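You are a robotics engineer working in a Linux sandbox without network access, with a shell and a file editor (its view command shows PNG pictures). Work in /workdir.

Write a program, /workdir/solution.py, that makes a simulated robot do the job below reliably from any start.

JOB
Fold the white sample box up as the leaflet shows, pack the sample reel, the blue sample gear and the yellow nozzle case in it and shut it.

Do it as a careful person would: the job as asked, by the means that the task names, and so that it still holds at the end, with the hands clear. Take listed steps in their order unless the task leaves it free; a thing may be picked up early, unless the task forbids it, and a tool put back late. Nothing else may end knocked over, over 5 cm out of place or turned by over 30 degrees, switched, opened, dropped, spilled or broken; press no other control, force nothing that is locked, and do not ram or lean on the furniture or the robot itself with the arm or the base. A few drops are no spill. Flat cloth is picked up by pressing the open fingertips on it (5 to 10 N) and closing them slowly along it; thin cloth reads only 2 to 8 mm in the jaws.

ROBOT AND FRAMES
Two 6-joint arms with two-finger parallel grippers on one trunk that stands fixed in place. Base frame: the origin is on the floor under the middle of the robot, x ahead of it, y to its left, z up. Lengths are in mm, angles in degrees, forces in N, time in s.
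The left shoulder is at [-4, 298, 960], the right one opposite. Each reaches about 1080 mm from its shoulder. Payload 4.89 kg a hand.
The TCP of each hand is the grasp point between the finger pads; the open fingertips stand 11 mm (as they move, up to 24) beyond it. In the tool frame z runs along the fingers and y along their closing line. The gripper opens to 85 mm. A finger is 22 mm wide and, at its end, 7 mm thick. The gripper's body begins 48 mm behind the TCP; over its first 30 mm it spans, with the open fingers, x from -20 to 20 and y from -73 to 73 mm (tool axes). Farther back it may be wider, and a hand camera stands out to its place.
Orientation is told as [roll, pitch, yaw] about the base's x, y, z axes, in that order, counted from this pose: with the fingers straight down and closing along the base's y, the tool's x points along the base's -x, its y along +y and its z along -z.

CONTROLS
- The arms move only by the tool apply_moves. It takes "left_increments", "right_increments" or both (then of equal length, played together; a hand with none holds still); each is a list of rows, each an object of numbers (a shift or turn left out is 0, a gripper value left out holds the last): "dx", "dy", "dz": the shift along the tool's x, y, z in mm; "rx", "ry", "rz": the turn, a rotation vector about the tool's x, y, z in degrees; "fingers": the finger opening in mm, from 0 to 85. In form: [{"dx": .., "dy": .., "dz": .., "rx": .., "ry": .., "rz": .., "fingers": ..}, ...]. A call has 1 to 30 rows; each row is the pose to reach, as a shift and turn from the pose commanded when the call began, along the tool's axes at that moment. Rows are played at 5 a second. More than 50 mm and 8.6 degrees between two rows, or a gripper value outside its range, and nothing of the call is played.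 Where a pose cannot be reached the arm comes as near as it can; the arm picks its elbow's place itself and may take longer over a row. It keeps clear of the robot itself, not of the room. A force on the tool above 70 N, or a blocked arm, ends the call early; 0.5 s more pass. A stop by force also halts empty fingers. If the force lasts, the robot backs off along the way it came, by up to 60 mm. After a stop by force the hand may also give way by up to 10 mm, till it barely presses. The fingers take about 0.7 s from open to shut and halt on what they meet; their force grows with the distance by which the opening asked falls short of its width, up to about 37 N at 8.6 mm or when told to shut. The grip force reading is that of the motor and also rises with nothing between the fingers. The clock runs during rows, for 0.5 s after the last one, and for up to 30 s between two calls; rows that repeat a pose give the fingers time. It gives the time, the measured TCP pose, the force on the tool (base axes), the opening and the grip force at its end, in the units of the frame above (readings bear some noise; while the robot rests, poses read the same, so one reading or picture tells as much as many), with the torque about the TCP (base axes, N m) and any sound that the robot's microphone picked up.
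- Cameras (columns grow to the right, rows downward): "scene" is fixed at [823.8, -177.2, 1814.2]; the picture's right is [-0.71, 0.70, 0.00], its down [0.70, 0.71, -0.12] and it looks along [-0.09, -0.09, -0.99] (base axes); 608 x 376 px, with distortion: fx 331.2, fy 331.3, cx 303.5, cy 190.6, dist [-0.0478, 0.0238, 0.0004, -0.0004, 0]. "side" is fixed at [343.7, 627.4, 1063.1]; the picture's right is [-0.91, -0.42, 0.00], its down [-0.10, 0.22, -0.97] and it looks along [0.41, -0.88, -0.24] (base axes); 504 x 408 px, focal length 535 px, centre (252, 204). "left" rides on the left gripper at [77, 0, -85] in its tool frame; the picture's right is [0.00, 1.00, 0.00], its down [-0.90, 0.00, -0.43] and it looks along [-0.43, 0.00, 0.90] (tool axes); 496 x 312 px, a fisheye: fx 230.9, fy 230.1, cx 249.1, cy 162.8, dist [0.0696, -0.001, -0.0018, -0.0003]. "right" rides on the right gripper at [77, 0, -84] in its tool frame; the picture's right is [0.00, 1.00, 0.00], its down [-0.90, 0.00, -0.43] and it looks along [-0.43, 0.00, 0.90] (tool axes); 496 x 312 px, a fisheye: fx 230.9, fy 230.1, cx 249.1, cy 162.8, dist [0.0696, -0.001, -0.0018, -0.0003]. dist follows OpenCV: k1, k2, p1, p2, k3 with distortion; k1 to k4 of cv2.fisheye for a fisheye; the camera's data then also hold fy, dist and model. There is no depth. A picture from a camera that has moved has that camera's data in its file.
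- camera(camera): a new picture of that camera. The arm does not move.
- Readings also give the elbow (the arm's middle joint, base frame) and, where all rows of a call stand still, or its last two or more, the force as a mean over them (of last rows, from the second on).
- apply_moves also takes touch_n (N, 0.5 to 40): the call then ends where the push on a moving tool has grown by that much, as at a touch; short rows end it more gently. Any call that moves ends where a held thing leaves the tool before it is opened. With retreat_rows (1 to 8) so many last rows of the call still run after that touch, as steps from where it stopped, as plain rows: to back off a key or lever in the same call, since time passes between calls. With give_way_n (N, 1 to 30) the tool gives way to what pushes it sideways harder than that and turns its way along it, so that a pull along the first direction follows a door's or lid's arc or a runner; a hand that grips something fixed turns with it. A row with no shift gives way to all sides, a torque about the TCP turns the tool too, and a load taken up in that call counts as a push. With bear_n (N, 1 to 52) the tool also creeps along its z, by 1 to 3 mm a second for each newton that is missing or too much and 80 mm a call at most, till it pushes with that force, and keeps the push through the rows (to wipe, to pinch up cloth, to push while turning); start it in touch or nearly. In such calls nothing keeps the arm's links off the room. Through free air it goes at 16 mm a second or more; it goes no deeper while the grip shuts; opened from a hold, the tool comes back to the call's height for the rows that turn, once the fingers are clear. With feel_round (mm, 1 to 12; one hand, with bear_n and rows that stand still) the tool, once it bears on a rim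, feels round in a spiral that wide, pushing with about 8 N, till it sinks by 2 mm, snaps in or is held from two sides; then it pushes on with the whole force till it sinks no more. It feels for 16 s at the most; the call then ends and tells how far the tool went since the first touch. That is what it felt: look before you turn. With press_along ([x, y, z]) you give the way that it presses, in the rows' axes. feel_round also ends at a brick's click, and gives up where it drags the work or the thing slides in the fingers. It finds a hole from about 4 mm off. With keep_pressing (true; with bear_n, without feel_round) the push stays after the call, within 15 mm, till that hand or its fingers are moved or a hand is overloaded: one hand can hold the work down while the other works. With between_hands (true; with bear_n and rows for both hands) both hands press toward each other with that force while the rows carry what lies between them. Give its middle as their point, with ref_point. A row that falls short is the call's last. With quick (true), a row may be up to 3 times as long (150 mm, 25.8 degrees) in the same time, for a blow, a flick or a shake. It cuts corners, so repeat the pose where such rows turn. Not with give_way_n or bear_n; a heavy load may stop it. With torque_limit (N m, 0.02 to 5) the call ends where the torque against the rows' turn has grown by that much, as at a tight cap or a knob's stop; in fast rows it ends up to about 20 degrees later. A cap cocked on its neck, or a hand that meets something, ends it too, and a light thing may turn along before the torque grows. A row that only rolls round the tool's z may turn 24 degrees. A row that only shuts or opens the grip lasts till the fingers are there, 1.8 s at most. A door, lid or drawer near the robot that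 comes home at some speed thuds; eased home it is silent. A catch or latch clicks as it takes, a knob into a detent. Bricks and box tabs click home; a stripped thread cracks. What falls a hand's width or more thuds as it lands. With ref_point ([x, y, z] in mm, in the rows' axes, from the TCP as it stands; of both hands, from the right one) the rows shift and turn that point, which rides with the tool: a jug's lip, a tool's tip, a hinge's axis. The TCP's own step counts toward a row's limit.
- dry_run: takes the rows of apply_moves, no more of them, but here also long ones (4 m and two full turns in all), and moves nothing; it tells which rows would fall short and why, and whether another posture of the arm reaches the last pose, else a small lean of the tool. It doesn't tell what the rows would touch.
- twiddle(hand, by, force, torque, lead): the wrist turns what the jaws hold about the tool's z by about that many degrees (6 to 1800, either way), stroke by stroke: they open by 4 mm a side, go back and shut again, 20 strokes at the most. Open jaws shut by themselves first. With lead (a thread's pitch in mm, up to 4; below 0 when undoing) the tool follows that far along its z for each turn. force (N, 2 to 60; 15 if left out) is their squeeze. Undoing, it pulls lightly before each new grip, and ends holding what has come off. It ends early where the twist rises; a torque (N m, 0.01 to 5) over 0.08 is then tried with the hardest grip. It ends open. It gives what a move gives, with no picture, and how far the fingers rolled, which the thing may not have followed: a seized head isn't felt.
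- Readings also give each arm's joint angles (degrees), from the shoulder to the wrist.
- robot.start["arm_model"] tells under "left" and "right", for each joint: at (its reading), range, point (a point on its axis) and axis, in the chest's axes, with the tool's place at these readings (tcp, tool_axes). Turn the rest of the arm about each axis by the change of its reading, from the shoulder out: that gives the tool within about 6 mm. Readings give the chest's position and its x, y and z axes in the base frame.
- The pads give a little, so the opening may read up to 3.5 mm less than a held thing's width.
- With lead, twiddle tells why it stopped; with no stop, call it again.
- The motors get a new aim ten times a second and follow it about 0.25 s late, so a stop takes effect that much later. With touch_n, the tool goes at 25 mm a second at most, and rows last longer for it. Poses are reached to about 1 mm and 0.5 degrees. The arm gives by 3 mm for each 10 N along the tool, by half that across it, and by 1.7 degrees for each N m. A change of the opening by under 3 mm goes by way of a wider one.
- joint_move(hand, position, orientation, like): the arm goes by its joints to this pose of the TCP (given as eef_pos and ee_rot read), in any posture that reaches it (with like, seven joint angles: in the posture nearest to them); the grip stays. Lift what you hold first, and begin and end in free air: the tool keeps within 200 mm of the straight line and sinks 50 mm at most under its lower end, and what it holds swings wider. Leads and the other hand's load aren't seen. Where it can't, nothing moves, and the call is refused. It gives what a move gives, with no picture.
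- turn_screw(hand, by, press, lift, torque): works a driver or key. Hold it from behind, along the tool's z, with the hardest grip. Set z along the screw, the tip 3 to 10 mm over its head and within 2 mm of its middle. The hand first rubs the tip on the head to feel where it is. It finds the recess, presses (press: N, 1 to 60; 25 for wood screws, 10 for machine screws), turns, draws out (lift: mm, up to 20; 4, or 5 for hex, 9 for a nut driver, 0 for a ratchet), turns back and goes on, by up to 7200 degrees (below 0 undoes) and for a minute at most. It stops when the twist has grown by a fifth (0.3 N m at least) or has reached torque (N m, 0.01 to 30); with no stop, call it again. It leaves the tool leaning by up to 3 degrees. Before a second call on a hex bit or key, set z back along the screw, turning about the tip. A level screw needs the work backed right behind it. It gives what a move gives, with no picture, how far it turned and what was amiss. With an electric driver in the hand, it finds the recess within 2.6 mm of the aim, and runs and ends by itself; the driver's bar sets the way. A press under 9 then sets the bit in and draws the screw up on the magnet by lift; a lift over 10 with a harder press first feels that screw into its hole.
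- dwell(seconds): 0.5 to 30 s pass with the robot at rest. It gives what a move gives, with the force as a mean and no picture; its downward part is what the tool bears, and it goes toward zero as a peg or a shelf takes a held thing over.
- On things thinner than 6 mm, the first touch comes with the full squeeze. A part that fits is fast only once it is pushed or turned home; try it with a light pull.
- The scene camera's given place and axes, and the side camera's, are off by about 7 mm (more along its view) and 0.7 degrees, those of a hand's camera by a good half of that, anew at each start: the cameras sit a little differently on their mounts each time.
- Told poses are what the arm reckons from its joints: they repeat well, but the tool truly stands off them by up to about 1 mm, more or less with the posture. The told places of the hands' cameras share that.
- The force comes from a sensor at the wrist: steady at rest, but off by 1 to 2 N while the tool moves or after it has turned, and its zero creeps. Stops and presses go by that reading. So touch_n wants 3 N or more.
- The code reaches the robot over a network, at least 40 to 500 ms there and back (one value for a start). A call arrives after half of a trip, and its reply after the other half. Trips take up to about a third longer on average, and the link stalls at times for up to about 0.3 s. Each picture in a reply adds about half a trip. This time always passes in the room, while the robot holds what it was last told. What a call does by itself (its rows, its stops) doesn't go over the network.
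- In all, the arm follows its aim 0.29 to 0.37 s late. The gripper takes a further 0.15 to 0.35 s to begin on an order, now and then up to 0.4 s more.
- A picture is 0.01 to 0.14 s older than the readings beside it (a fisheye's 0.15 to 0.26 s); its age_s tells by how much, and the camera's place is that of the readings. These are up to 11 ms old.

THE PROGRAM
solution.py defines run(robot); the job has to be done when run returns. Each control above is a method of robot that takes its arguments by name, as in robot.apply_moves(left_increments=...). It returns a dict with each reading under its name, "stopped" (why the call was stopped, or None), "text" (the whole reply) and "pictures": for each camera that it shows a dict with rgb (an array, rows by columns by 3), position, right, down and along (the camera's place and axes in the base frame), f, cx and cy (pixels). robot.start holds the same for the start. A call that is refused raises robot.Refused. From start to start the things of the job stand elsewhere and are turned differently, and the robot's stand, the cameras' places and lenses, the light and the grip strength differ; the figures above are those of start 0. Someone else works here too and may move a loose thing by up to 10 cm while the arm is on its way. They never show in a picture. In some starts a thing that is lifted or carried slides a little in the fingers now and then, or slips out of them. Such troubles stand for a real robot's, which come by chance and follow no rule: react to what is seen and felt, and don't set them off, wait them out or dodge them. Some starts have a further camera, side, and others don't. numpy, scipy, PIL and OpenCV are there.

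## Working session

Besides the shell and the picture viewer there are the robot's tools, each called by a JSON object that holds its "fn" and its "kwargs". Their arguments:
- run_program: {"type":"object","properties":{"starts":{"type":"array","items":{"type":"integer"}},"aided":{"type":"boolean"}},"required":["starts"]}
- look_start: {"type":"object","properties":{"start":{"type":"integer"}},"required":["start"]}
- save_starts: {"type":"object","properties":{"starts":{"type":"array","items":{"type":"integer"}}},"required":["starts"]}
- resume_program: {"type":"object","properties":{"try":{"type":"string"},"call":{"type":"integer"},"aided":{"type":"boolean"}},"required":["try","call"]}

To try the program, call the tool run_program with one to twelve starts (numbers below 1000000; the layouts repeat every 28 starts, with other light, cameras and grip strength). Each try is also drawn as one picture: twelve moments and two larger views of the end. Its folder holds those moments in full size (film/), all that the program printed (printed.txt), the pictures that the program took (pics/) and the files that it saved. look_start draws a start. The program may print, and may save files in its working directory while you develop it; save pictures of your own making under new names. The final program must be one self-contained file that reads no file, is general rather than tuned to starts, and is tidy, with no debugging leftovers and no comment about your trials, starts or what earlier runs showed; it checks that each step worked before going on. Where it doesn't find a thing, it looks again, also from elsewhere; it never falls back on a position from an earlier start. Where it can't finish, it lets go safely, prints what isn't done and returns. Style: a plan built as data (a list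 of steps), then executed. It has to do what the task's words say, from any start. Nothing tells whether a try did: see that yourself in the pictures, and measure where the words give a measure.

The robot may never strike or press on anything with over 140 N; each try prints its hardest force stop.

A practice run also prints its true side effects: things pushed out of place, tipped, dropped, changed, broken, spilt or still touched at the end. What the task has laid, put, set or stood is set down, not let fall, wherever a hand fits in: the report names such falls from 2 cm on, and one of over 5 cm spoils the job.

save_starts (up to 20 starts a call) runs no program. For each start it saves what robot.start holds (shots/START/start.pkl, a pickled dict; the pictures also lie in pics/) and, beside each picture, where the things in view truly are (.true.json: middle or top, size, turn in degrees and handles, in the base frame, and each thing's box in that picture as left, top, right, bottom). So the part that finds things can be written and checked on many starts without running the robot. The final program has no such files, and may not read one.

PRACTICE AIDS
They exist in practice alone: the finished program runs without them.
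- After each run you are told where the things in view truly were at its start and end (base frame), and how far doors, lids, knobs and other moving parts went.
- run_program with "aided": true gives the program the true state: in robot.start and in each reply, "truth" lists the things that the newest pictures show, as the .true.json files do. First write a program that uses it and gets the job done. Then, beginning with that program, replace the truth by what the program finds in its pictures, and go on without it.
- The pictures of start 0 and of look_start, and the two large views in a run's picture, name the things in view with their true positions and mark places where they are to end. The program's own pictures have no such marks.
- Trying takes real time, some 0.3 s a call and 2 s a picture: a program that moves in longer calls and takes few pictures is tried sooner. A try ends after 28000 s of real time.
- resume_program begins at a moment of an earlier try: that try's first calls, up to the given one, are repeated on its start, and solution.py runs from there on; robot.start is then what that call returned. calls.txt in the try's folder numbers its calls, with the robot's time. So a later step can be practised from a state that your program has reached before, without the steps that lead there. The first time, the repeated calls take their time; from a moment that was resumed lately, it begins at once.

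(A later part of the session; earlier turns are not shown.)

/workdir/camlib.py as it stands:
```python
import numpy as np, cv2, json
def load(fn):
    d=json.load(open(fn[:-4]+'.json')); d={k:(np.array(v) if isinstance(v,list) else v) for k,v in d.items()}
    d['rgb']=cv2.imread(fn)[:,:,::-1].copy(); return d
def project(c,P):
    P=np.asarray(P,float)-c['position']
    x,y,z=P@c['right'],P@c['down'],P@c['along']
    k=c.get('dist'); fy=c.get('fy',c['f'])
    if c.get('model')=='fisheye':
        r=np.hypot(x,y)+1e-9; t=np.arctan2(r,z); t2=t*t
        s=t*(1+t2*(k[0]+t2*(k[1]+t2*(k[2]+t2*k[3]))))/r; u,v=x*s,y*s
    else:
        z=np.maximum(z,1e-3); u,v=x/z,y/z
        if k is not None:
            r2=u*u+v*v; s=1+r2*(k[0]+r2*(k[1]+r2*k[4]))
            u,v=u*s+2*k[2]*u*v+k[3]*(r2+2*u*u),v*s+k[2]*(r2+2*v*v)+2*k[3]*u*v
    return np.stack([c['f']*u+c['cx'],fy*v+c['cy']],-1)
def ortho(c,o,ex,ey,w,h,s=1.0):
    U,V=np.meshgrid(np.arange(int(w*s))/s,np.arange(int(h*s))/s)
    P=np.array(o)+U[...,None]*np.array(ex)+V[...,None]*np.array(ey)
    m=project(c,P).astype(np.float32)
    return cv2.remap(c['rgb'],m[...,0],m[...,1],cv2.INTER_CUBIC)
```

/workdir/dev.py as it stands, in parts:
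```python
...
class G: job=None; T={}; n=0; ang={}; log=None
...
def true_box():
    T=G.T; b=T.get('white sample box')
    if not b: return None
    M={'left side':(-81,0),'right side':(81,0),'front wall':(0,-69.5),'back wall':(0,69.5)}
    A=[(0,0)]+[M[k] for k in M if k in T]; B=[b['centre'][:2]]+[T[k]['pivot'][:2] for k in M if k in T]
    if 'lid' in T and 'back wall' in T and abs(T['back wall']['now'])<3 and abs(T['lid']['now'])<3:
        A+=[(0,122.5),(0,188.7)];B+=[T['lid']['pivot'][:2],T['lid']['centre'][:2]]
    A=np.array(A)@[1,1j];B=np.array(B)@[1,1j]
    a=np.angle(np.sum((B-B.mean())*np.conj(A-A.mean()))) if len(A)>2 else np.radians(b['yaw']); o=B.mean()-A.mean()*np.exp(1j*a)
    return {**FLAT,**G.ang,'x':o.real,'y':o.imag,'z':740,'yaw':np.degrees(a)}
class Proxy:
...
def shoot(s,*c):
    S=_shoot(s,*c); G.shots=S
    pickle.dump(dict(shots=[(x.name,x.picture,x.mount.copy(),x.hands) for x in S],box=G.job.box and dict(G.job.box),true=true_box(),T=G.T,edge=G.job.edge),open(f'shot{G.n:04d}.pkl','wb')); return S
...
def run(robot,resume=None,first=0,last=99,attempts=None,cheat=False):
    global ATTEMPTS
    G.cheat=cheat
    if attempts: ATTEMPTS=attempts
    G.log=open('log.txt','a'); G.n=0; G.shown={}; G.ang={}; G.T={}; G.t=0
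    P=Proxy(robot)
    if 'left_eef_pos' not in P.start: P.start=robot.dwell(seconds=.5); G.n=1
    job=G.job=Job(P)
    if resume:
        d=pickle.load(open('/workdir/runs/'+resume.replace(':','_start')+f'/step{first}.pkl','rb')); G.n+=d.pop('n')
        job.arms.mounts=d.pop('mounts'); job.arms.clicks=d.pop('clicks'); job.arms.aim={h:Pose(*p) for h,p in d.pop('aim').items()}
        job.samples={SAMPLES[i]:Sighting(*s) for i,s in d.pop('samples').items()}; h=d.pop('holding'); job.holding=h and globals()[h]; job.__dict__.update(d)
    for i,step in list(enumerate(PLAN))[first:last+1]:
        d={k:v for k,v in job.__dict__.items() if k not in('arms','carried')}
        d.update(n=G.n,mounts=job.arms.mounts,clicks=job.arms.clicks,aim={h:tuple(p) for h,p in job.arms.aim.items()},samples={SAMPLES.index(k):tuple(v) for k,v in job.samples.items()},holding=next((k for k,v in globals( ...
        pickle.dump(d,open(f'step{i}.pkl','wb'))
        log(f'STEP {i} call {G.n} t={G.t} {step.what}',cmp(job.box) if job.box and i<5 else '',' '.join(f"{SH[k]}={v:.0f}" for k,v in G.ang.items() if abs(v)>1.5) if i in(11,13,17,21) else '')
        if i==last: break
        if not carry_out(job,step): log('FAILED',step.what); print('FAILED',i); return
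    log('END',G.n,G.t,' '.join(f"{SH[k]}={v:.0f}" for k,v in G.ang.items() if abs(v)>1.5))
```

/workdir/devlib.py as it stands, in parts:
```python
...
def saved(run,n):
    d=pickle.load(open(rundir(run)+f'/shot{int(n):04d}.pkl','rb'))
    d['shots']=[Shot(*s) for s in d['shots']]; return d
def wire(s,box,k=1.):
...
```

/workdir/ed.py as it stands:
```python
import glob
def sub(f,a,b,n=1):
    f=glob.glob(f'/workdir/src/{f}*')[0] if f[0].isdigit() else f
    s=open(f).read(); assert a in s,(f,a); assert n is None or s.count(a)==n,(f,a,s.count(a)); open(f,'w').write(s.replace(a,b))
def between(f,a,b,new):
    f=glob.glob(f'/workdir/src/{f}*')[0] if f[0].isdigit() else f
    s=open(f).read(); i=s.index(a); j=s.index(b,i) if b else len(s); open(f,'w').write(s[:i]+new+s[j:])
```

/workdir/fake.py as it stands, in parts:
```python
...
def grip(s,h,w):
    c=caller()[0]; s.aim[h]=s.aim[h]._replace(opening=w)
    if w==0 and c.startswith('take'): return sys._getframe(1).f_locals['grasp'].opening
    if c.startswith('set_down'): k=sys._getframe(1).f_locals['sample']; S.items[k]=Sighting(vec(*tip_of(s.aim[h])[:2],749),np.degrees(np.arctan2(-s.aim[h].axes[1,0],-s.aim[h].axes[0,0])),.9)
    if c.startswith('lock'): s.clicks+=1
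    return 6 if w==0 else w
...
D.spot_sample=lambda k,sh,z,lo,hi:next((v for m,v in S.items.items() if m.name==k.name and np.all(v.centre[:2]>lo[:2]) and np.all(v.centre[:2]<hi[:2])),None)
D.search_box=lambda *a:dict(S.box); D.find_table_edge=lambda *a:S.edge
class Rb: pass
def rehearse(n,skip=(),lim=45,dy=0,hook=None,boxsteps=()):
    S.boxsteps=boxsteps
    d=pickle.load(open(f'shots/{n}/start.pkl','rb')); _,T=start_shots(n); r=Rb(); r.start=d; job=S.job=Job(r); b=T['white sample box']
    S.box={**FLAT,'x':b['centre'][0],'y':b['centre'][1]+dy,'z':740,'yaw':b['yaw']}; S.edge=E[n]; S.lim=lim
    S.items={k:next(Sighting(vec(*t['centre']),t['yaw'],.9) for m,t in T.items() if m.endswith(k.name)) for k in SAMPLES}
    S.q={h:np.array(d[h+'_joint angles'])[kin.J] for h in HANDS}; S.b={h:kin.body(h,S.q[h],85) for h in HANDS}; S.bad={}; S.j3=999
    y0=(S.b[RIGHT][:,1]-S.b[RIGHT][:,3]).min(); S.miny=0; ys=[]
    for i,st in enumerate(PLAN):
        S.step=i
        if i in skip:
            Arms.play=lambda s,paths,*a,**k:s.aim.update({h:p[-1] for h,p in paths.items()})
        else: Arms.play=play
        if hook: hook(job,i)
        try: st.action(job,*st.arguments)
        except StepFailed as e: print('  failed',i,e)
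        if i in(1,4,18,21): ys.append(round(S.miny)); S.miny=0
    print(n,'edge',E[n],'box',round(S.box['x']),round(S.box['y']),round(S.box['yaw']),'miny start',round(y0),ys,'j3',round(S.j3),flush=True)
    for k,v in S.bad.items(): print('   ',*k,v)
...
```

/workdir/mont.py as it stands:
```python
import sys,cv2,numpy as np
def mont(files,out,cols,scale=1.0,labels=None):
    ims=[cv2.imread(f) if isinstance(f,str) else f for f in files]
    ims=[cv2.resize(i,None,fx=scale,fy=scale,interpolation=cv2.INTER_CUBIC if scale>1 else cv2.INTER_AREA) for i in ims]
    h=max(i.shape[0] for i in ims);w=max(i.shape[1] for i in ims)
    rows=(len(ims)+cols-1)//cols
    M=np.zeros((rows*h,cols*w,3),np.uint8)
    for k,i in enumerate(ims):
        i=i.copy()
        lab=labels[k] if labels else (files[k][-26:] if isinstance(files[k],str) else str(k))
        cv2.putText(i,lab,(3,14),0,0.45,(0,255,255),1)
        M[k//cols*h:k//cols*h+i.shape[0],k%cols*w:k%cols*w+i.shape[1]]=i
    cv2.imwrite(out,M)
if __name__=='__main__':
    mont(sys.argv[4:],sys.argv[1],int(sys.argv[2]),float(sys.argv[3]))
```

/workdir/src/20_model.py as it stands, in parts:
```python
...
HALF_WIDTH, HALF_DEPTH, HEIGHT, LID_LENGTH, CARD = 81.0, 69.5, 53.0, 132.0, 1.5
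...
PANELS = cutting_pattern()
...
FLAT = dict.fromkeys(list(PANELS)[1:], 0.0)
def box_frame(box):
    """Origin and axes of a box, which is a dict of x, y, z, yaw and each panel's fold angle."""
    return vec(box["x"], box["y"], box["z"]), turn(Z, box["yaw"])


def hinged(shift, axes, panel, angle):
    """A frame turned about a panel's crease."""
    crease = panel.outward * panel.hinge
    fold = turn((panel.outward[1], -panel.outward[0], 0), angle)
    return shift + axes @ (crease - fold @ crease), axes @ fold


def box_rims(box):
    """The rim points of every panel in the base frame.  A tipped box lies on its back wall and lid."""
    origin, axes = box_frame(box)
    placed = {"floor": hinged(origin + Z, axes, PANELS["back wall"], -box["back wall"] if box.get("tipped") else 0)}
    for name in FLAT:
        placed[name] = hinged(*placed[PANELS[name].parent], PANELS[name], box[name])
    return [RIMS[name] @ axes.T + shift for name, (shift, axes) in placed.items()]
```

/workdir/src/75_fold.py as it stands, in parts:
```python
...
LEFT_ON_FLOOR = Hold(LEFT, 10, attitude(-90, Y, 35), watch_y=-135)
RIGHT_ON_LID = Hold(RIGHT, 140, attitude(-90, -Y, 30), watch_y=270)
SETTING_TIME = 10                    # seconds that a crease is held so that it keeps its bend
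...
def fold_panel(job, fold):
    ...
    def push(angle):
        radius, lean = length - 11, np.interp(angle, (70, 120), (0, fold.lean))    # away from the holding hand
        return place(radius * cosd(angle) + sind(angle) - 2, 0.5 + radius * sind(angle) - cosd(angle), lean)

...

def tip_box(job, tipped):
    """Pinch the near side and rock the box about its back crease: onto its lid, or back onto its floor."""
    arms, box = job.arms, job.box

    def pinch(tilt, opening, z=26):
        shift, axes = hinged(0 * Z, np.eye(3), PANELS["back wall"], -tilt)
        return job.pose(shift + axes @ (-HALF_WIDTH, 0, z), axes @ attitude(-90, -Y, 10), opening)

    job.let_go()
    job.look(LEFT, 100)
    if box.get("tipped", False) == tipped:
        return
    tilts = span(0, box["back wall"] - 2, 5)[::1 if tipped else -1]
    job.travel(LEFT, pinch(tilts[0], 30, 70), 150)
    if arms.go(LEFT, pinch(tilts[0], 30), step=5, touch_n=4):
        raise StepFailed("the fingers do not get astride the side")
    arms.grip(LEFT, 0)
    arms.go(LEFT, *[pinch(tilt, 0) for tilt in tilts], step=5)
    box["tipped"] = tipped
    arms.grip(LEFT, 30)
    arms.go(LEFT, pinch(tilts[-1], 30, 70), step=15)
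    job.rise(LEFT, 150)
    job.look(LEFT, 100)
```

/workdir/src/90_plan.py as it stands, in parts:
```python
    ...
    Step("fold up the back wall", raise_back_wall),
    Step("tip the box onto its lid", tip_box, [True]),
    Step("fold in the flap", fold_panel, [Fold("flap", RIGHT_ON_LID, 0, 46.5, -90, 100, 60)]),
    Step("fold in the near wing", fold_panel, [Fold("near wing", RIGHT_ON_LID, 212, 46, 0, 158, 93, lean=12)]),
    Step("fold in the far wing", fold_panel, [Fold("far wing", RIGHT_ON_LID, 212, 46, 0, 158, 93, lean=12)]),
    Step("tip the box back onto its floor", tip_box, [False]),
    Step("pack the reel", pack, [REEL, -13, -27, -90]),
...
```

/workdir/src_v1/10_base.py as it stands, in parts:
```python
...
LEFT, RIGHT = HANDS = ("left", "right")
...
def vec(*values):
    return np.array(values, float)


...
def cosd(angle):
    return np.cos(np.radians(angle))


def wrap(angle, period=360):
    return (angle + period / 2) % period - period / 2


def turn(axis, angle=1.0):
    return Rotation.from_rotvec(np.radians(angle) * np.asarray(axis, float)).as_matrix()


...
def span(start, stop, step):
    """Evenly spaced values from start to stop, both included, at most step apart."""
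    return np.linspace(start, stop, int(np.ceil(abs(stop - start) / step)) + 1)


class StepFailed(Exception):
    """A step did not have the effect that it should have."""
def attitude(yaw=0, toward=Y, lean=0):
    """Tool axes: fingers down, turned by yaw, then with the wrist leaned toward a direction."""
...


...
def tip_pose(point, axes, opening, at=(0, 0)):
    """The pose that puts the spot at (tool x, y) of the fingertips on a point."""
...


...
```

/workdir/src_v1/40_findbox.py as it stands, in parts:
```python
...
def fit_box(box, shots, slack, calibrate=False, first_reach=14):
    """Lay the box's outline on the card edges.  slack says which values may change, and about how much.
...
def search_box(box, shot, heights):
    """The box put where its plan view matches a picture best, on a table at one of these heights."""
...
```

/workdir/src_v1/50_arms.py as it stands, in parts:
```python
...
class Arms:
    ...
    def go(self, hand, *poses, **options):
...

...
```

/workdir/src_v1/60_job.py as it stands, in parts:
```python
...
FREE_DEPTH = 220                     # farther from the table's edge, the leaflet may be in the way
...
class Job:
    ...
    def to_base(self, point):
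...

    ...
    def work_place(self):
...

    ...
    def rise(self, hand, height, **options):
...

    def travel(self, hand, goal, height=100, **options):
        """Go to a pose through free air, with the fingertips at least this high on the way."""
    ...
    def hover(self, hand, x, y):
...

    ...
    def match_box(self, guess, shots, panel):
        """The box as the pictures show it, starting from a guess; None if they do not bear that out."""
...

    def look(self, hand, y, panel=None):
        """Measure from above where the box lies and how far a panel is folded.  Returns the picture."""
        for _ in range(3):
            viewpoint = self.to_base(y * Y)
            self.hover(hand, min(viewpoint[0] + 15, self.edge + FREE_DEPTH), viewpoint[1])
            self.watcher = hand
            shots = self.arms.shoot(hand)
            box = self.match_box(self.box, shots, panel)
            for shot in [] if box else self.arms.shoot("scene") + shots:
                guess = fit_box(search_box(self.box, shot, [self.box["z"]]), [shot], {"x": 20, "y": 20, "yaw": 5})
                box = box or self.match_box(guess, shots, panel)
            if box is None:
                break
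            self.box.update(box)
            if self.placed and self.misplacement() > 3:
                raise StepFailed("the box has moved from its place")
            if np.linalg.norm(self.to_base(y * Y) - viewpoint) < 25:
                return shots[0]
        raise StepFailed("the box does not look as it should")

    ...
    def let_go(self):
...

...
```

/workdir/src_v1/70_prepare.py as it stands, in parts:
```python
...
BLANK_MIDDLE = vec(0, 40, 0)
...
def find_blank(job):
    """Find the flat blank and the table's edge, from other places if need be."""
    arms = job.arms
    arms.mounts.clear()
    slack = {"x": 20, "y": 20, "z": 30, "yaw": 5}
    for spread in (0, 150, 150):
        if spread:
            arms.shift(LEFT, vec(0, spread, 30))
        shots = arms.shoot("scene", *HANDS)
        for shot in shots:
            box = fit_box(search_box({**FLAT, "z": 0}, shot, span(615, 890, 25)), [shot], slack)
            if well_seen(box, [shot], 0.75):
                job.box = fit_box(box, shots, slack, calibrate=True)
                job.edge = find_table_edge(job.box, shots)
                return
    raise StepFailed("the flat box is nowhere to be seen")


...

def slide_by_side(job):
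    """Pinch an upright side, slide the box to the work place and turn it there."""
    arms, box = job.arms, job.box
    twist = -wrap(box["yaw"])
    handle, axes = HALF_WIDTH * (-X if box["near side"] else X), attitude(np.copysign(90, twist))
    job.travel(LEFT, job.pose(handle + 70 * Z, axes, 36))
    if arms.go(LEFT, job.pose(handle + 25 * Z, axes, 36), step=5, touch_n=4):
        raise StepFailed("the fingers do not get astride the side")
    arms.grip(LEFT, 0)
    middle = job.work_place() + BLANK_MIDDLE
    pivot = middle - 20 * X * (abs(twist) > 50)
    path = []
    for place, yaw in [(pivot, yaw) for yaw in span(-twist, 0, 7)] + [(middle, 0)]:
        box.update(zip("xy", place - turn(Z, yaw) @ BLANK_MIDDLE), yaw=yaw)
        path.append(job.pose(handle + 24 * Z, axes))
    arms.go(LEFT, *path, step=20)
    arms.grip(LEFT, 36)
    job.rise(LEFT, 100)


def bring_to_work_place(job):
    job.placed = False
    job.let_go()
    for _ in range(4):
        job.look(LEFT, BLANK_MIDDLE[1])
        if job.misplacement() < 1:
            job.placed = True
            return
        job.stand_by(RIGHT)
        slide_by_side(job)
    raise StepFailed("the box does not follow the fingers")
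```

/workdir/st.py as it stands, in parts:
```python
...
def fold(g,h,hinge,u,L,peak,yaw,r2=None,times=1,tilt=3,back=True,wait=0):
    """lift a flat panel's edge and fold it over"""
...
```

```bash
cd /workdir && sed -i 's/^D.search_box=/D.spot_flange=lambda *a:D.spot_sample(REEL,*a)\nD.search_box=/' fake.py && python3 fake.py '[3,25]' 'lim=35,boxsteps=range(13,19)' | awk '$1>12||/edge/'
```

```text
3 edge 597 box 751 -21 0 miny start -537 [-537, -483, -483, -567] j3 37
    13 box right raise_back_wall:194 19
    13 box right raise_back_wall:197 12
    13 box right raise_back_wall:199 12
    14 box left tip_box:223 18
    14 box left tip_box:226 8
    15 box right hold:133<fold_panel:27 22
    15 box right hold:136<fold_panel:27 4
    15 near fold_panel:52 16
    15 near fold_panel:54 26
    16 near fold_panel:52 20
    16 near fold_panel:54 20
    17 near fold_panel:45 22
    17 near fold_panel:47 32
    17 near feel_edge:18<fold_panel:49 29
    17 near feel_edge:20<fold_panel:49 26
    17 near fold_panel:51 10
    17 near fold_panel:52 10
    17 near fold_panel:54 10
    17 near look:96<confirm:115<fold_panel:56 33
    18 box right let_go:122<tip_box:217 20
    18 box right stand_by:78<let_go:124<tip_box:217 22
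    18 box left tip_box:223 17
    18 box left tip_box:226 -13
25 edge 401 box 565 -65 1 miny start -589 [-589, -515, -515, -566] j3 78
    13 box right raise_back_wall:194 19
    13 box right raise_back_wall:197 12
    13 box right raise_back_wall:199 12
    14 box left tip_box:223 18
    14 box left tip_box:226 8
    15 box right hold:133<fold_panel:27 22
    15 box right hold:136<fold_panel:27 4
    15 near fold_panel:52 16
    15 near fold_panel:54 26
    16 near fold_panel:52 20
    16 near fold_panel:54 20
    17 near fold_panel:45 22
    17 near fold_panel:47 32
    17 near feel_edge:18<fold_panel:49 29
    17 near feel_edge:20<fold_panel:49 26
    17 near fold_panel:51 10
    17 near fold_panel:52 10
    17 near fold_panel:54 10
    17 near look:96<confirm:115<fold_panel:56 33
    18 box right let_go:122<tip_box:217 20
    18 box right stand_by:78<let_go:124<tip_box:217 22
    18 box left tip_box:223 17
    18 box left tip_box:226 -13
```

```bash
cd /workdir && cat > /tmp/e.py <<'E'
from ed import *
sub('75','attitude(-90, -Y, 30)','attitude(-90, -Y, 27)')
sub('75','axes @ attitude(-90, -Y, 10)','axes @ attitude(90)')
sub('75','(70, 120), (0, fold.lean)','(60, 90), (0, fold.lean)')
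sub('90','RIGHT_ON_LID, 212','RIGHT_ON_LID, 220',2)
sub('90','100, 60)','100, 60, lean=8)')
E
PYTHONPATH=. python3 /tmp/e.py;  python3 fake.py '[3]' 'lim=35,boxsteps=range(13,19)' | awk '$1>12||/edge/'; grep "STEP 13" runs/039_start{59,79}/log.txt; ./mk 'attempts=1,resume="039:59",first=13'
```

```text
3 edge 597 box 751 -21 0 miny start -537 [-537, -483, -483, -567] j3 37
    13 box right raise_back_wall:194 19
    13 box right raise_back_wall:197 12
    13 box right raise_back_wall:199 12
    14 box left tip_box:223 20
    14 box left tip_box:226 11
    15 box right hold:133<fold_panel:27 23
    15 box right hold:136<fold_panel:27 7
    15 near fold_panel:52 24
    15 near fold_panel:54 31
    16 near fold_panel:52 20
    16 box left fold_panel:52 21
    16 near fold_panel:54 20
    17 near fold_panel:45 22
    17 near fold_panel:47 32
    17 near feel_edge:18<fold_panel:49 28
    17 near feel_edge:20<fold_panel:49 26
    17 near fold_panel:51 11
    17 near fold_panel:52 19
    17 box left fold_panel:52 21
    17 near fold_panel:54 16
    17 near look:96<confirm:115<fold_panel:56 34
    18 box right stand_by:78<let_go:124<tip_box:217 23
    18 box left tip_box:223 18
    18 box left tip_box:226 -13
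runs/039_start59/log.txt:STEP 13 call 231 t=464.8 crease the flap  LS=89 RS=89 LF=90 LB=89 RB=84 FW=90 WT=87 IW=92 RF=90
runs/039_start79/log.txt:STEP 13 call 227 t=497.2 crease the flap  LS=90 RS=90 LF=90 LB=89 RB=87 FW=90 RF=90 WT=88 IW=91
```

```bash
cd /workdir && sed -i 's/Hold(RIGHT, 140, attitude(-90, -Y, 27)/Hold(RIGHT, 146, attitude(-90, -Y, 31)/' src/75_fold.py;  python3 fake.py '[3]' 'lim=22,boxsteps=range(13,19)' | awk '$1>14||/edge/'
```

```text
3 edge 597 box 751 -21 0 miny start -537 [-537, -483, -483, -567] j3 37
    15 box right hold:133<fold_panel:27 23
    15 box right hold:136<fold_panel:27 7
    16 box left fold_panel:52 21
    17 near fold_panel:51 15
    17 box left fold_panel:52 21
    17 near fold_panel:54 20
    18 box right let_go:122<tip_box:217 24
    18 box right stand_by:78<let_go:124<tip_box:217 23
    18 box left tip_box:223 18
    18 box left tip_box:226 -13
```

{"fn": "resume_program", "kwargs": {"try": "039_start59", "call": 231, "aided": true}}

```text
start 59: the program ran to its end; ended at 919 s after 202 calls; force stops 0; side effects: none; picture: runs/041_start59/film.png
truly, at the start (base frame, mm): white sample box middle [751.0, -21.0, 741.0], turned 0.0 degrees; sample reel middle [830.0, -321.0, 749.0], turned 108.0 degrees; white sample box inside top [751.0, -20.0, 742.0], turned 0.0 degrees; blue sample gear middle [833.0, -453.0, 748.0], turned -34.0 degrees; yellow nozzle case middle [681.0, -349.0, 748.0], turned 3.0 degrees; white sample box left back ear middle [645.0, 75.0, 741.0], turned to 0.0 degrees (shut 90.0, open 0.0); white sample box left lid wing middle [655.0, 172.0, 741.0], turned to 0.0 degrees (shut 90.0, open 0.0); white sample box left side middle [644.0, -20.0, 741.0], turned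 to -0.0 degrees (shut 90.0, open 0.0); white sample box back wall middle [752.0, 75.0, 741.0], turned to -0.0 degrees (shut 90.0, open 0.0); white sample box lid middle [752.0, 168.0, 741.0], turned to 0.0 degrees (shut 90.0, open 0.0); white sample box left front ear middle [643.0, -117.0, 741.0], turned to -0.0 degrees (shut 90.0, open 0.0); white sample box lid flap middle [753.0, 256.0, 741.0], turned to 0.0 degrees (shut 90.0, open 0.0); white sample box right back ear middle [859.0, 74.0, 741.0], turned to 0.0 degrees (shut 90.0, open 0.0); white sample box right lid wing middle [850.0, 171.0, 741.0], turned to 0.0 degrees (shut 90.0, open 0.0); white sample box front wall middle [751.0, -117.0, 741.0], turned to -0.0 degrees (shut 90.0, open 0.0); white sample box right side middle [859.0, -21.0, 741.0], turned to -0.0 degrees (shut 90.0, open 0.0)
truly, at the end (base frame, mm): white sample box middle [713.0, 73.0, 741.0], turned 0.0 degrees; sample reel middle [701.0, 46.0, 751.0], turned 47.0 degrees; white sample box inside top [713.0, 74.0, 742.0], turned 0.0 degrees; blue sample gear middle [702.0, 102.0, 750.0], turned 86.0 degrees; yellow nozzle case middle [756.0, 76.0, 750.0], turned -1.0 degrees; white sample box wall top middle [712.0, 5.0, 794.0], turned to 84.9 degrees (shut 90.0, open 0.0); white sample box front wall middle [712.0, 3.0, 768.0], turned to 89.5 degrees (shut 90.0, open 0.0); white sample box inner wall middle [713.0, 8.0, 768.0], turned to 94.3 degrees (shut 90.0, open 0.0); white sample box lid flap middle [713.0, 11.0, 770.0], turned to 89.5 degrees (shut 90.0, open 0.0); white sample box left front ear middle [661.0, 6.0, 767.0], turned to 89.6 degrees (shut 90.0, open 0.0); white sample box right front ear middle [765.0, 5.0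, 768.0], turned to 89.6 degrees (shut 90.0, open 0.0); white sample box lid middle [713.0, 76.0, 793.0], turned to 90.7 degrees (shut 90.0, open 0.0); white sample box left lid wing middle [637.0, 73.0, 773.0], turned to 94.6 degrees (shut 90.0, open 0.0); white sample box right lid wing middle [788.0, 73.0, 773.0], turned to 95.2 degrees (shut 90.0, open 0.0); white sample box left side middle [632.0, 73.0, 768.0], turned to 89.8 degrees (shut 90.0, open 0.0); white sample box right side middle [794.0, 73.0, 768.0], turned to 89.2 degrees (shut 90.0, open 0.0)
truly, parts that move: white sample box left back ear turns from 90 (shut) to 0 (open) degrees: 0 at the start, -27.7 to 171 on the way, 89.6 at the end; white sample box left lid wing turns from 90 (shut) to 0 (open) degrees: 0 at the start, 0 to 158.6 on the way, 94.6 at the end; white sample box left side turns from 90 (shut) to 0 (open) degrees: -0 at the start, -0 to 150 on the way, 89.8 at the end; white sample box back wall turns from 90 (shut) to 0 (open) degrees: -0 at the start, -2.6 to 90.5 on the way, 89.8 at the end; white sample box lid turns from 90 (shut) to 0 (open) degrees: 0 at the start, -1.1 to 90.7 on the way, 90.7 at the end; white sample box left front ear turns from 90 (shut) to 0 (open) degrees: -0 at the start, -27.7 to 165.1 on the way, 89.6 at the end; white sample box lid flap turns from 90 (shut) to 0 (open) degrees: 0 at the start, 0 to 115.9 on the way, 89.5 at the end; white sample box right back ear turns from 90 (shut) to 0 (open) degrees: 0 at the start, -27.7 to 162.8 on the way, 89.6 at the end
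```

```bash
cd /workdir; W=190 ./lg 041 13 18 | grep -v "feel_edge\|fold_panel:4" | sed 's/ stopped in row.*TOUCH.*/ T/'; grep -E "SPOT" runs/041*/log.txt
```

```text
STEP 13 call 231 t=0 fold up the back wall  
 [232] travel<hover R[14.9,0.3,195.1]F[-0.7,-0.5,-0.8]w0.0 | LS=89 RS=89 LF=90 RF=90 LB=89 RB=84 FW=90 WT=87 IW=92 box[708,78,741,-1,0] reel[830,-321,749,0,0] gear[833,-453,748,0,0] case[681
 LOOK 234 right 938/994 err x+0.9 y-0.7 z+0.1 yaw+0.4 
 [236] raise_back_wall:194<attempt:52 R[0.3,-66.3,27.1]F[0.4,0.3,0.4]w30.0 |
 [237] grip<raise_back_wall:194 R[0.3,-66.4,27.2]F[1.0,0.3,0.1]w6.4 |
 [239] raise_back_wall:197<attempt:52 R[0.2,-76.3,27.2]F[0.8,0.4,0.5]w6.4 | IW=94 BW=-3 box[708,73,765,0,20]
 [240] raise_back_wall:198<attempt:52 L[0.2,224.6,27.3]F[-2.3,-0.7,0.8]w0.0 |
 [241] raise_back_wall:199<attempt:52 L[0.2,211.5,85.4]F[-2.3,-0.8,0.3]w0.0 R[0.4,-66.2,27.9]F[0.9,-0.6,0.1]w6.4 | LID=13 FL=3 box[709,79,743,-1,1]
 [242] raise_back_wall:201<attempt:52 L[0.3,61.4,155.6]F[-2.1,-0.5,1.3]w0.0 | LID=10
 [243] wait<raise_back_wall:202 L[0.3,61.5,155.7]F[-1.8,-0.5,0.6]w0.0 R[0.5,-66.4,27.9]F[0.5,0.3,0.0]w6.4 |
 [244] raise_back_wall:203<attempt:52 L[-0.2,305.5,97.6]F[-2.1,-1.2,1.1]w0.0 | RB=86 BW=39 box[709,78,741,-1,0]
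 [245] grip<raise_back_wall:204 R[0.5,-66.2,28.0]F[0.8,0.5,-0.4]w30.4 | WT=85
 [248] travel<hover R[15.0,-0.1,195.6]F[0.7,-0.5,-0.6]w0.0 | LID=-0
 LOOK 250 right 1046/1086 err x+0.3 y-0.9 z+0.1 yaw+0.5 BW=39(39)
STEP 14 call 250 t=511.8 tip the box onto its lid  
 LOOK 254 left 1090/1186 err x+0.3 y-0.8 z+0.1 yaw+0.5 
 [256] tip_box:223<attempt:52 L[-81.2,-0.0,25.3]F[-0.3,-0.1,0.4]w30.0 |
 [257] grip<tip_box:225 L[-81.1,-0.2,25.4]F[-0.1,-0.1,0.3]w2.0 |
 [258] tip_box:226<attempt:52 L[-80.5,29.6,63.4]F[3.2,-2.1,1.9]w2.0 | BW=38 box[710,93,783,-1,37]
 [259] grip<tip_box:228 L[-80.6,29.7,63.4]F[3.2,-1.2,-0.1]w30.0 |
 [260] tip_box:229<attempt:52 L[-81.0,55.9,97.6]F[2.6,-1.2,0.0]w30.0 |
 LOOK 264 left 1011/1078 err x-0.2 y-14.5 z+0.1 yaw+0.3 
STEP 15 call 264 t=542.1 fold in the flap  
 LOOK 269 left 695/734 err x-1.2 y-14.3 z+0.1 yaw-0.0 
 [270] hold<fold_panel:27 R[-0.2,145.6,75.2]F[-0.1,-3.5,2.7]w0.0 |
 [271] hold<fold_panel:27 R[-0.1,145.6,7.0]F[-0.3,0.4,1.2]w0.0 | T
 [272] press<hold R[-0.2,145.6,6.4]F[-6.4,-5.3,29.7]w0.0 |
 LOOK 275 left 679/703 err x-1.2 y-11.0 z+0.1 yaw+0.1 
 [281] fold_panel:51<attempt:52 L[0.7,289.2,38.5]F[-3.0,8.8,10.9]w0.0 | FL=61
 [282] fold_panel:52<attempt:52 L[-0.4,258.8,34.8]F[-0.1,3.0,-0.9]w0.0 | FL=103
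 [283] wait<fold_panel:53 L[-0.3,258.7,34.9]F[0.0,1.9,-0.6]w0.0 R[-0.1,145.9,6.4]F[-6.3,-5.6,28.4]w0.0 |
 [284] fold_panel:54<attempt:52 L[0.1,318.8,45.7]F[0.0,0.6,-0.1]w0.0 | FL=60
 LOOK 288 left 672/695 err x-1.4 y-11.3 z+0.1 yaw-0.3 FL=61(60)
STEP 16 call 288 t=596.7 fold in the near wing  
 [294] fold_panel:51<attempt:52 L[-107.4,220.0,33.0]F[-2.6,0.5,0.9]w0.0 | LW=65
 [295] fold_panel:52<attempt:52 L[-53.4,220.3,15.9]F[-0.5,0.6,1.1]w0.0 | LW=159
 [296] wait<fold_panel:53 L[-53.3,220.3,16.0]F[0.6,0.3,1.2]w0.0 R[0.8,146.2,6.3]F[-4.0,-2.8,30.2]w0.0 |
 [297] fold_panel:54<attempt:52 L[-139.4,219.8,45.6]F[0.9,0.1,-0.7]w0.0 | LW=95
 LOOK 301 left 759/819 err x-1.1 y-10.5 z+0.1 yaw-0.3 LW=95(95)
STEP 17 call 301 t=629.6 fold in the far wing  LS=89 RS=89 LF=90 RF=90 LB=88 RB=86 FW=90 WT=85 IW=94 BW=37 FL=60 LW=95
 [307] fold_panel:51<attempt:52 L[108.7,220.6,33.7]F[2.2,0.4,0.5]w0.0 | RW=66
 [308] fold_panel:52<attempt:52 L[55.2,221.3,15.4]F[1.1,-0.5,0.9]w0.0 | RW=160
 [309] wait<fold_panel:53 L[55.0,221.1,15.5]F[0.7,0.4,1.2]w0.0 R[-0.2,145.3,6.4]F[-2.2,-0.1,29.6]w0.0 |
 [310] fold_panel:54<attempt:52 L[140.8,220.2,45.5]F[-1.0,0.3,-0.6]w0.0 | RW=95
 LOOK 314 left 686/767 err x-0.9 y-11.3 z+0.1 yaw-0.3 RW=97(95)
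STEP 18 call 314 t=662.5 tip the box back onto its floor  
 [315] let_go<tip_box:217 R[-2.4,145.0,23.2]F[-0.4,0.5,-0.4]w0.0 |
 LOOK 321 left 1120/1213 err x+0.2 y-14.0 z+0.1 yaw+0.6 
 [323] tip_box:223<attempt:52 L[-81.1,29.5,62.3]F[-0.5,0.2,-0.2]w30.0 |
 [324] grip<tip_box:225 L[-80.7,29.4,62.5]F[-0.4,-0.3,1.7]w2.0 | box[712,94,783,0,37]
 [325] tip_box:226<attempt:52 L[-80.4,0.0,25.9]F[-3.6,1.7,-0.1]w2.0 | box[712,80,741,0,0]
 [326] grip<tip_box:228 L[-80.4,0.0,26.0]F[-2.9,1.3,-0.3]w30.0 |
 [327] tip_box:229<attempt:52 L[-80.4,-0.2,69.3]F[-3.3,1.1,-1.3]w30.0 |
 LOOK 331 left 1200/1286 err x+0.2 y-1.2 z+0.1 yaw+0.7 
. SPOT 335 flange None
. SPOT 338 reel right ('0.93', [0.5, 0.5, 0.1], None)
. SPOT 351 flange ('0.94', [-0.0, -0.6, -0.4])
. SPOT 354 gear right None
. SPOT 357 gear right ('0.92', [0.5, 0.0, 0.1], None)
. SPOT 368 gear right ('0.92', [1.0, 0.3, 0.1], None)
. SPOT 381 gear right ('0.89', [0.3, 0.2, -0.4], None)
. SPOT 384 nozzle case right None
. SPOT 387 nozzle case right ('0.98', [1.5, 0.5, 0.6], 0.0)
. SPOT 400 nozzle case right ('0.98', [0.4, -0.2, 0.1], 0.0)
```

View /workdir/runs/041_start59/film.png

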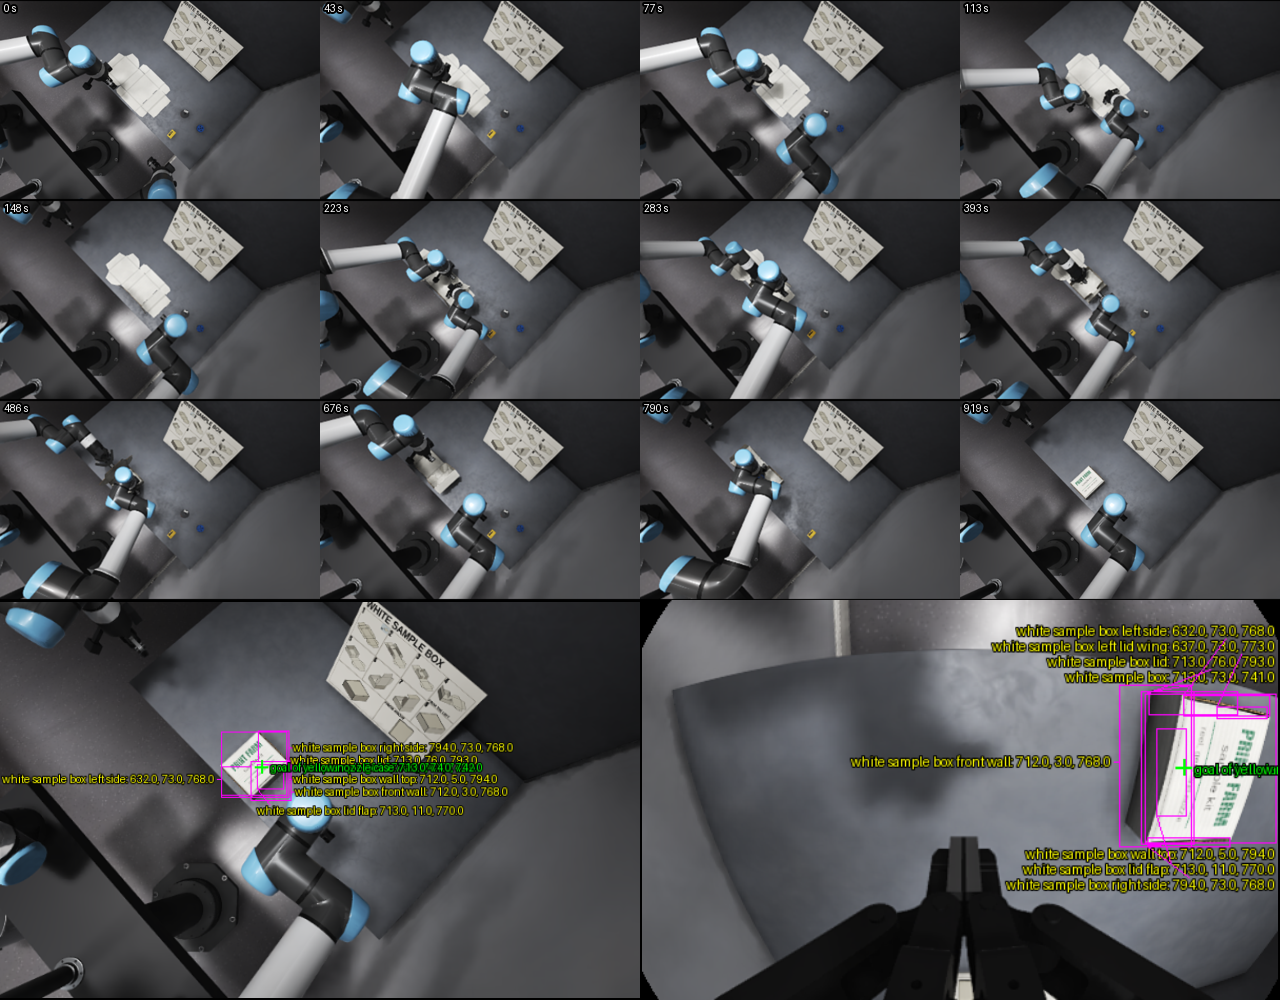

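```bash
cd /workdir && cat > /tmp/e.py <<'E'
from ed import *
sub('20','''    """Origin and axes of a box, which is a dict of x, y, z, yaw and each panel's fold angle."""''',
'''    """Origin and axes of a box, which is a dict of x, y, z, yaw, tipped and each panel's fold angle."""''')
between('20','def box_rims','    for name in FLAT:\n        placed','''def floor_frame(box):
    """Origin and axes of the floor.  Tipped from 0 to 1, the box rocks from its floor onto its back wall and lid."""
    return hinged(*box_frame(box), PANELS["back wall"], -box["tipped"] * box["back wall"])


def box_rims(box):
    """The rim points of every panel in the base frame."""
    origin, axes = floor_frame(box)
    placed = {"floor": (origin + Z, axes)}
''')
sub('70','{**FLAT, "z": 0}','{**FLAT, "z": 0, "tipped": 0}')
between('60','    def look','            if box is None','''    def guesses(self, shots):
        """Where the box may be, the likeliest first: as last seen, rocked over, or anywhere in the pictures."""
        yield self.box
        yield {**self.box, "tipped": 1 - self.box["tipped"]}
        for shot in self.arms.shoot("scene") + shots:
            yield fit_box(search_box(self.box, shot, [self.box["z"]]), [shot], {"x": 20, "y": 20, "yaw": 5})

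    def look(self, hand, y, panel=None):
        """Measure from above where the box lies and how far a panel is folded.  Returns the picture."""
        for _ in range(3):
            viewpoint = self.to_base(y * Y)
            self.hover(hand, min(viewpoint[0] + 15, self.edge + FREE_DEPTH), viewpoint[1])
            self.watcher = hand
            shots = self.arms.shoot(hand)
            box = next(filter(None, (self.match_box(guess, shots, panel) for guess in self.guesses(shots))), None)
''')
between('70','def slide_by_side','def bring_to','''def move_by_side(job, yaw, stations):
    """Pinch an upright side with the left hand, turned by yaw, and take the box through these states."""
    arms, x = job.arms, -HALF_WIDTH if "near side" in job.folded else HALF_WIDTH

    def astride(box, z, opening):
        origin, axes = floor_frame(box)
        return tip_pose(origin + axes @ (x, 0, z), axes @ attitude(yaw), opening)

    job.travel(LEFT, astride(job.box, 70, 36), 150)
    if arms.go(LEFT, astride(job.box, 25, 36), step=5, touch_n=4):
        raise StepFailed("the fingers do not get astride the side")
    arms.grip(LEFT, 0)
    job.box.update(stations[-1])
    arms.go(LEFT, *[astride({**job.box, **station}, 24, 0) for station in stations], step=20)
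    arms.grip(LEFT, 36)
    arms.go(LEFT, astride(job.box, 70, 36), step=15)
    job.rise(LEFT, 150)


def slide_to_work_place(job):
    twist = -wrap(job.box["yaw"])
    middle = job.work_place() + BLANK_MIDDLE
    pivot = middle - 20 * X * (abs(twist) > 50)
    move_by_side(job, np.copysign(90, twist),
                 [dict(zip("xy", place - turn(Z, yaw) @ BLANK_MIDDLE), yaw=yaw)
                  for place, yaw in [(pivot, yaw) for yaw in span(-twist, 0, 7)] + [(middle, 0)]])


''')
sub('70','        slide_by_side(job)','        slide_to_work_place(job)')
between('75','def tip_box',None,'''def tip_box(job, tipped):
    """Rock the box about its back crease: onto its lid (1), so that the table backs the lid, or onto its floor (0)."""
    job.let_go()
    job.look(LEFT, 100)
    if job.box["tipped"] != tipped:
        move_by_side(job, 90, [{"tipped": share} for share in span(1 - tipped, tipped, 0.08)])
        job.look(LEFT, 100)
    if job.box["tipped"] != tipped:
        raise StepFailed("the box rocked back")


''')
sub('90','tip_box, [True]','tip_box, [1]'); sub('90','tip_box, [False]','tip_box, [0]')
sub('dev.py',"""    M={'left side'""","""    if b.get('tilt',0)>20:
        o=vec(*b['centre'])-turn(Z,b['yaw'])@Y*69.5*(1-cosd(b['tilt'])); return {**FLAT,**G.ang,'x':o[0],'y':o[1],'z':740,'yaw':b['yaw'],'tipped':1}
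    M={'left side'""")
sub('dev.py',"'yaw':np.degrees(a)}","'yaw':np.degrees(a),'tipped':0}")
sub('dev.py',"job.__dict__.update(d)","job.__dict__.update(d); job.box.setdefault('tipped',0)")
sub('dev.py',"if i in(11,13,17,21)","if i in(11,13,19,22)")
sub('fake.py',"'z':740,'yaw'","'z':740,'tipped':0,'yaw'")
sub('devlib.py',"    d['shots']=[","    [d[k].setdefault('tipped',0) for k in('box','true') if d[k]]; d['shots']=[")
E
PYTHONPATH=. python3 /tmp/e.py;  python3 fake.py '[0,7,8,10,17,20,21,25]' 'lim=4'; ./mk ""
```

```text
0 edge 602 box 754 -116 -15 miny start -683 [-683, -561, -561, -581] j3 26
7 edge 500 box 638 -203 5 miny start -647 [-647, -561, -557, -578] j3 40
8 edge 451 box 622 62 -163 miny start -530 [-530, -482, -461, -560] j3 67
10 edge 406 box 529 -54 -26 miny start -539 [-539, -508, -508, -541] j3 77
17 edge 603 box 840 -56 13 miny start -666 [-666, -513, -513, -588] j3 26
20 edge 602 box 751 -145 -39 miny start -555 [-555, -561, -561, -565] j3 26
21 edge 548 box 801 49 165 miny start -550 [-550, -483, -456, -563] j3 34
25 edge 401 box 565 -65 1 miny start -589 [-589, -515, -515, -566] j3 78
```

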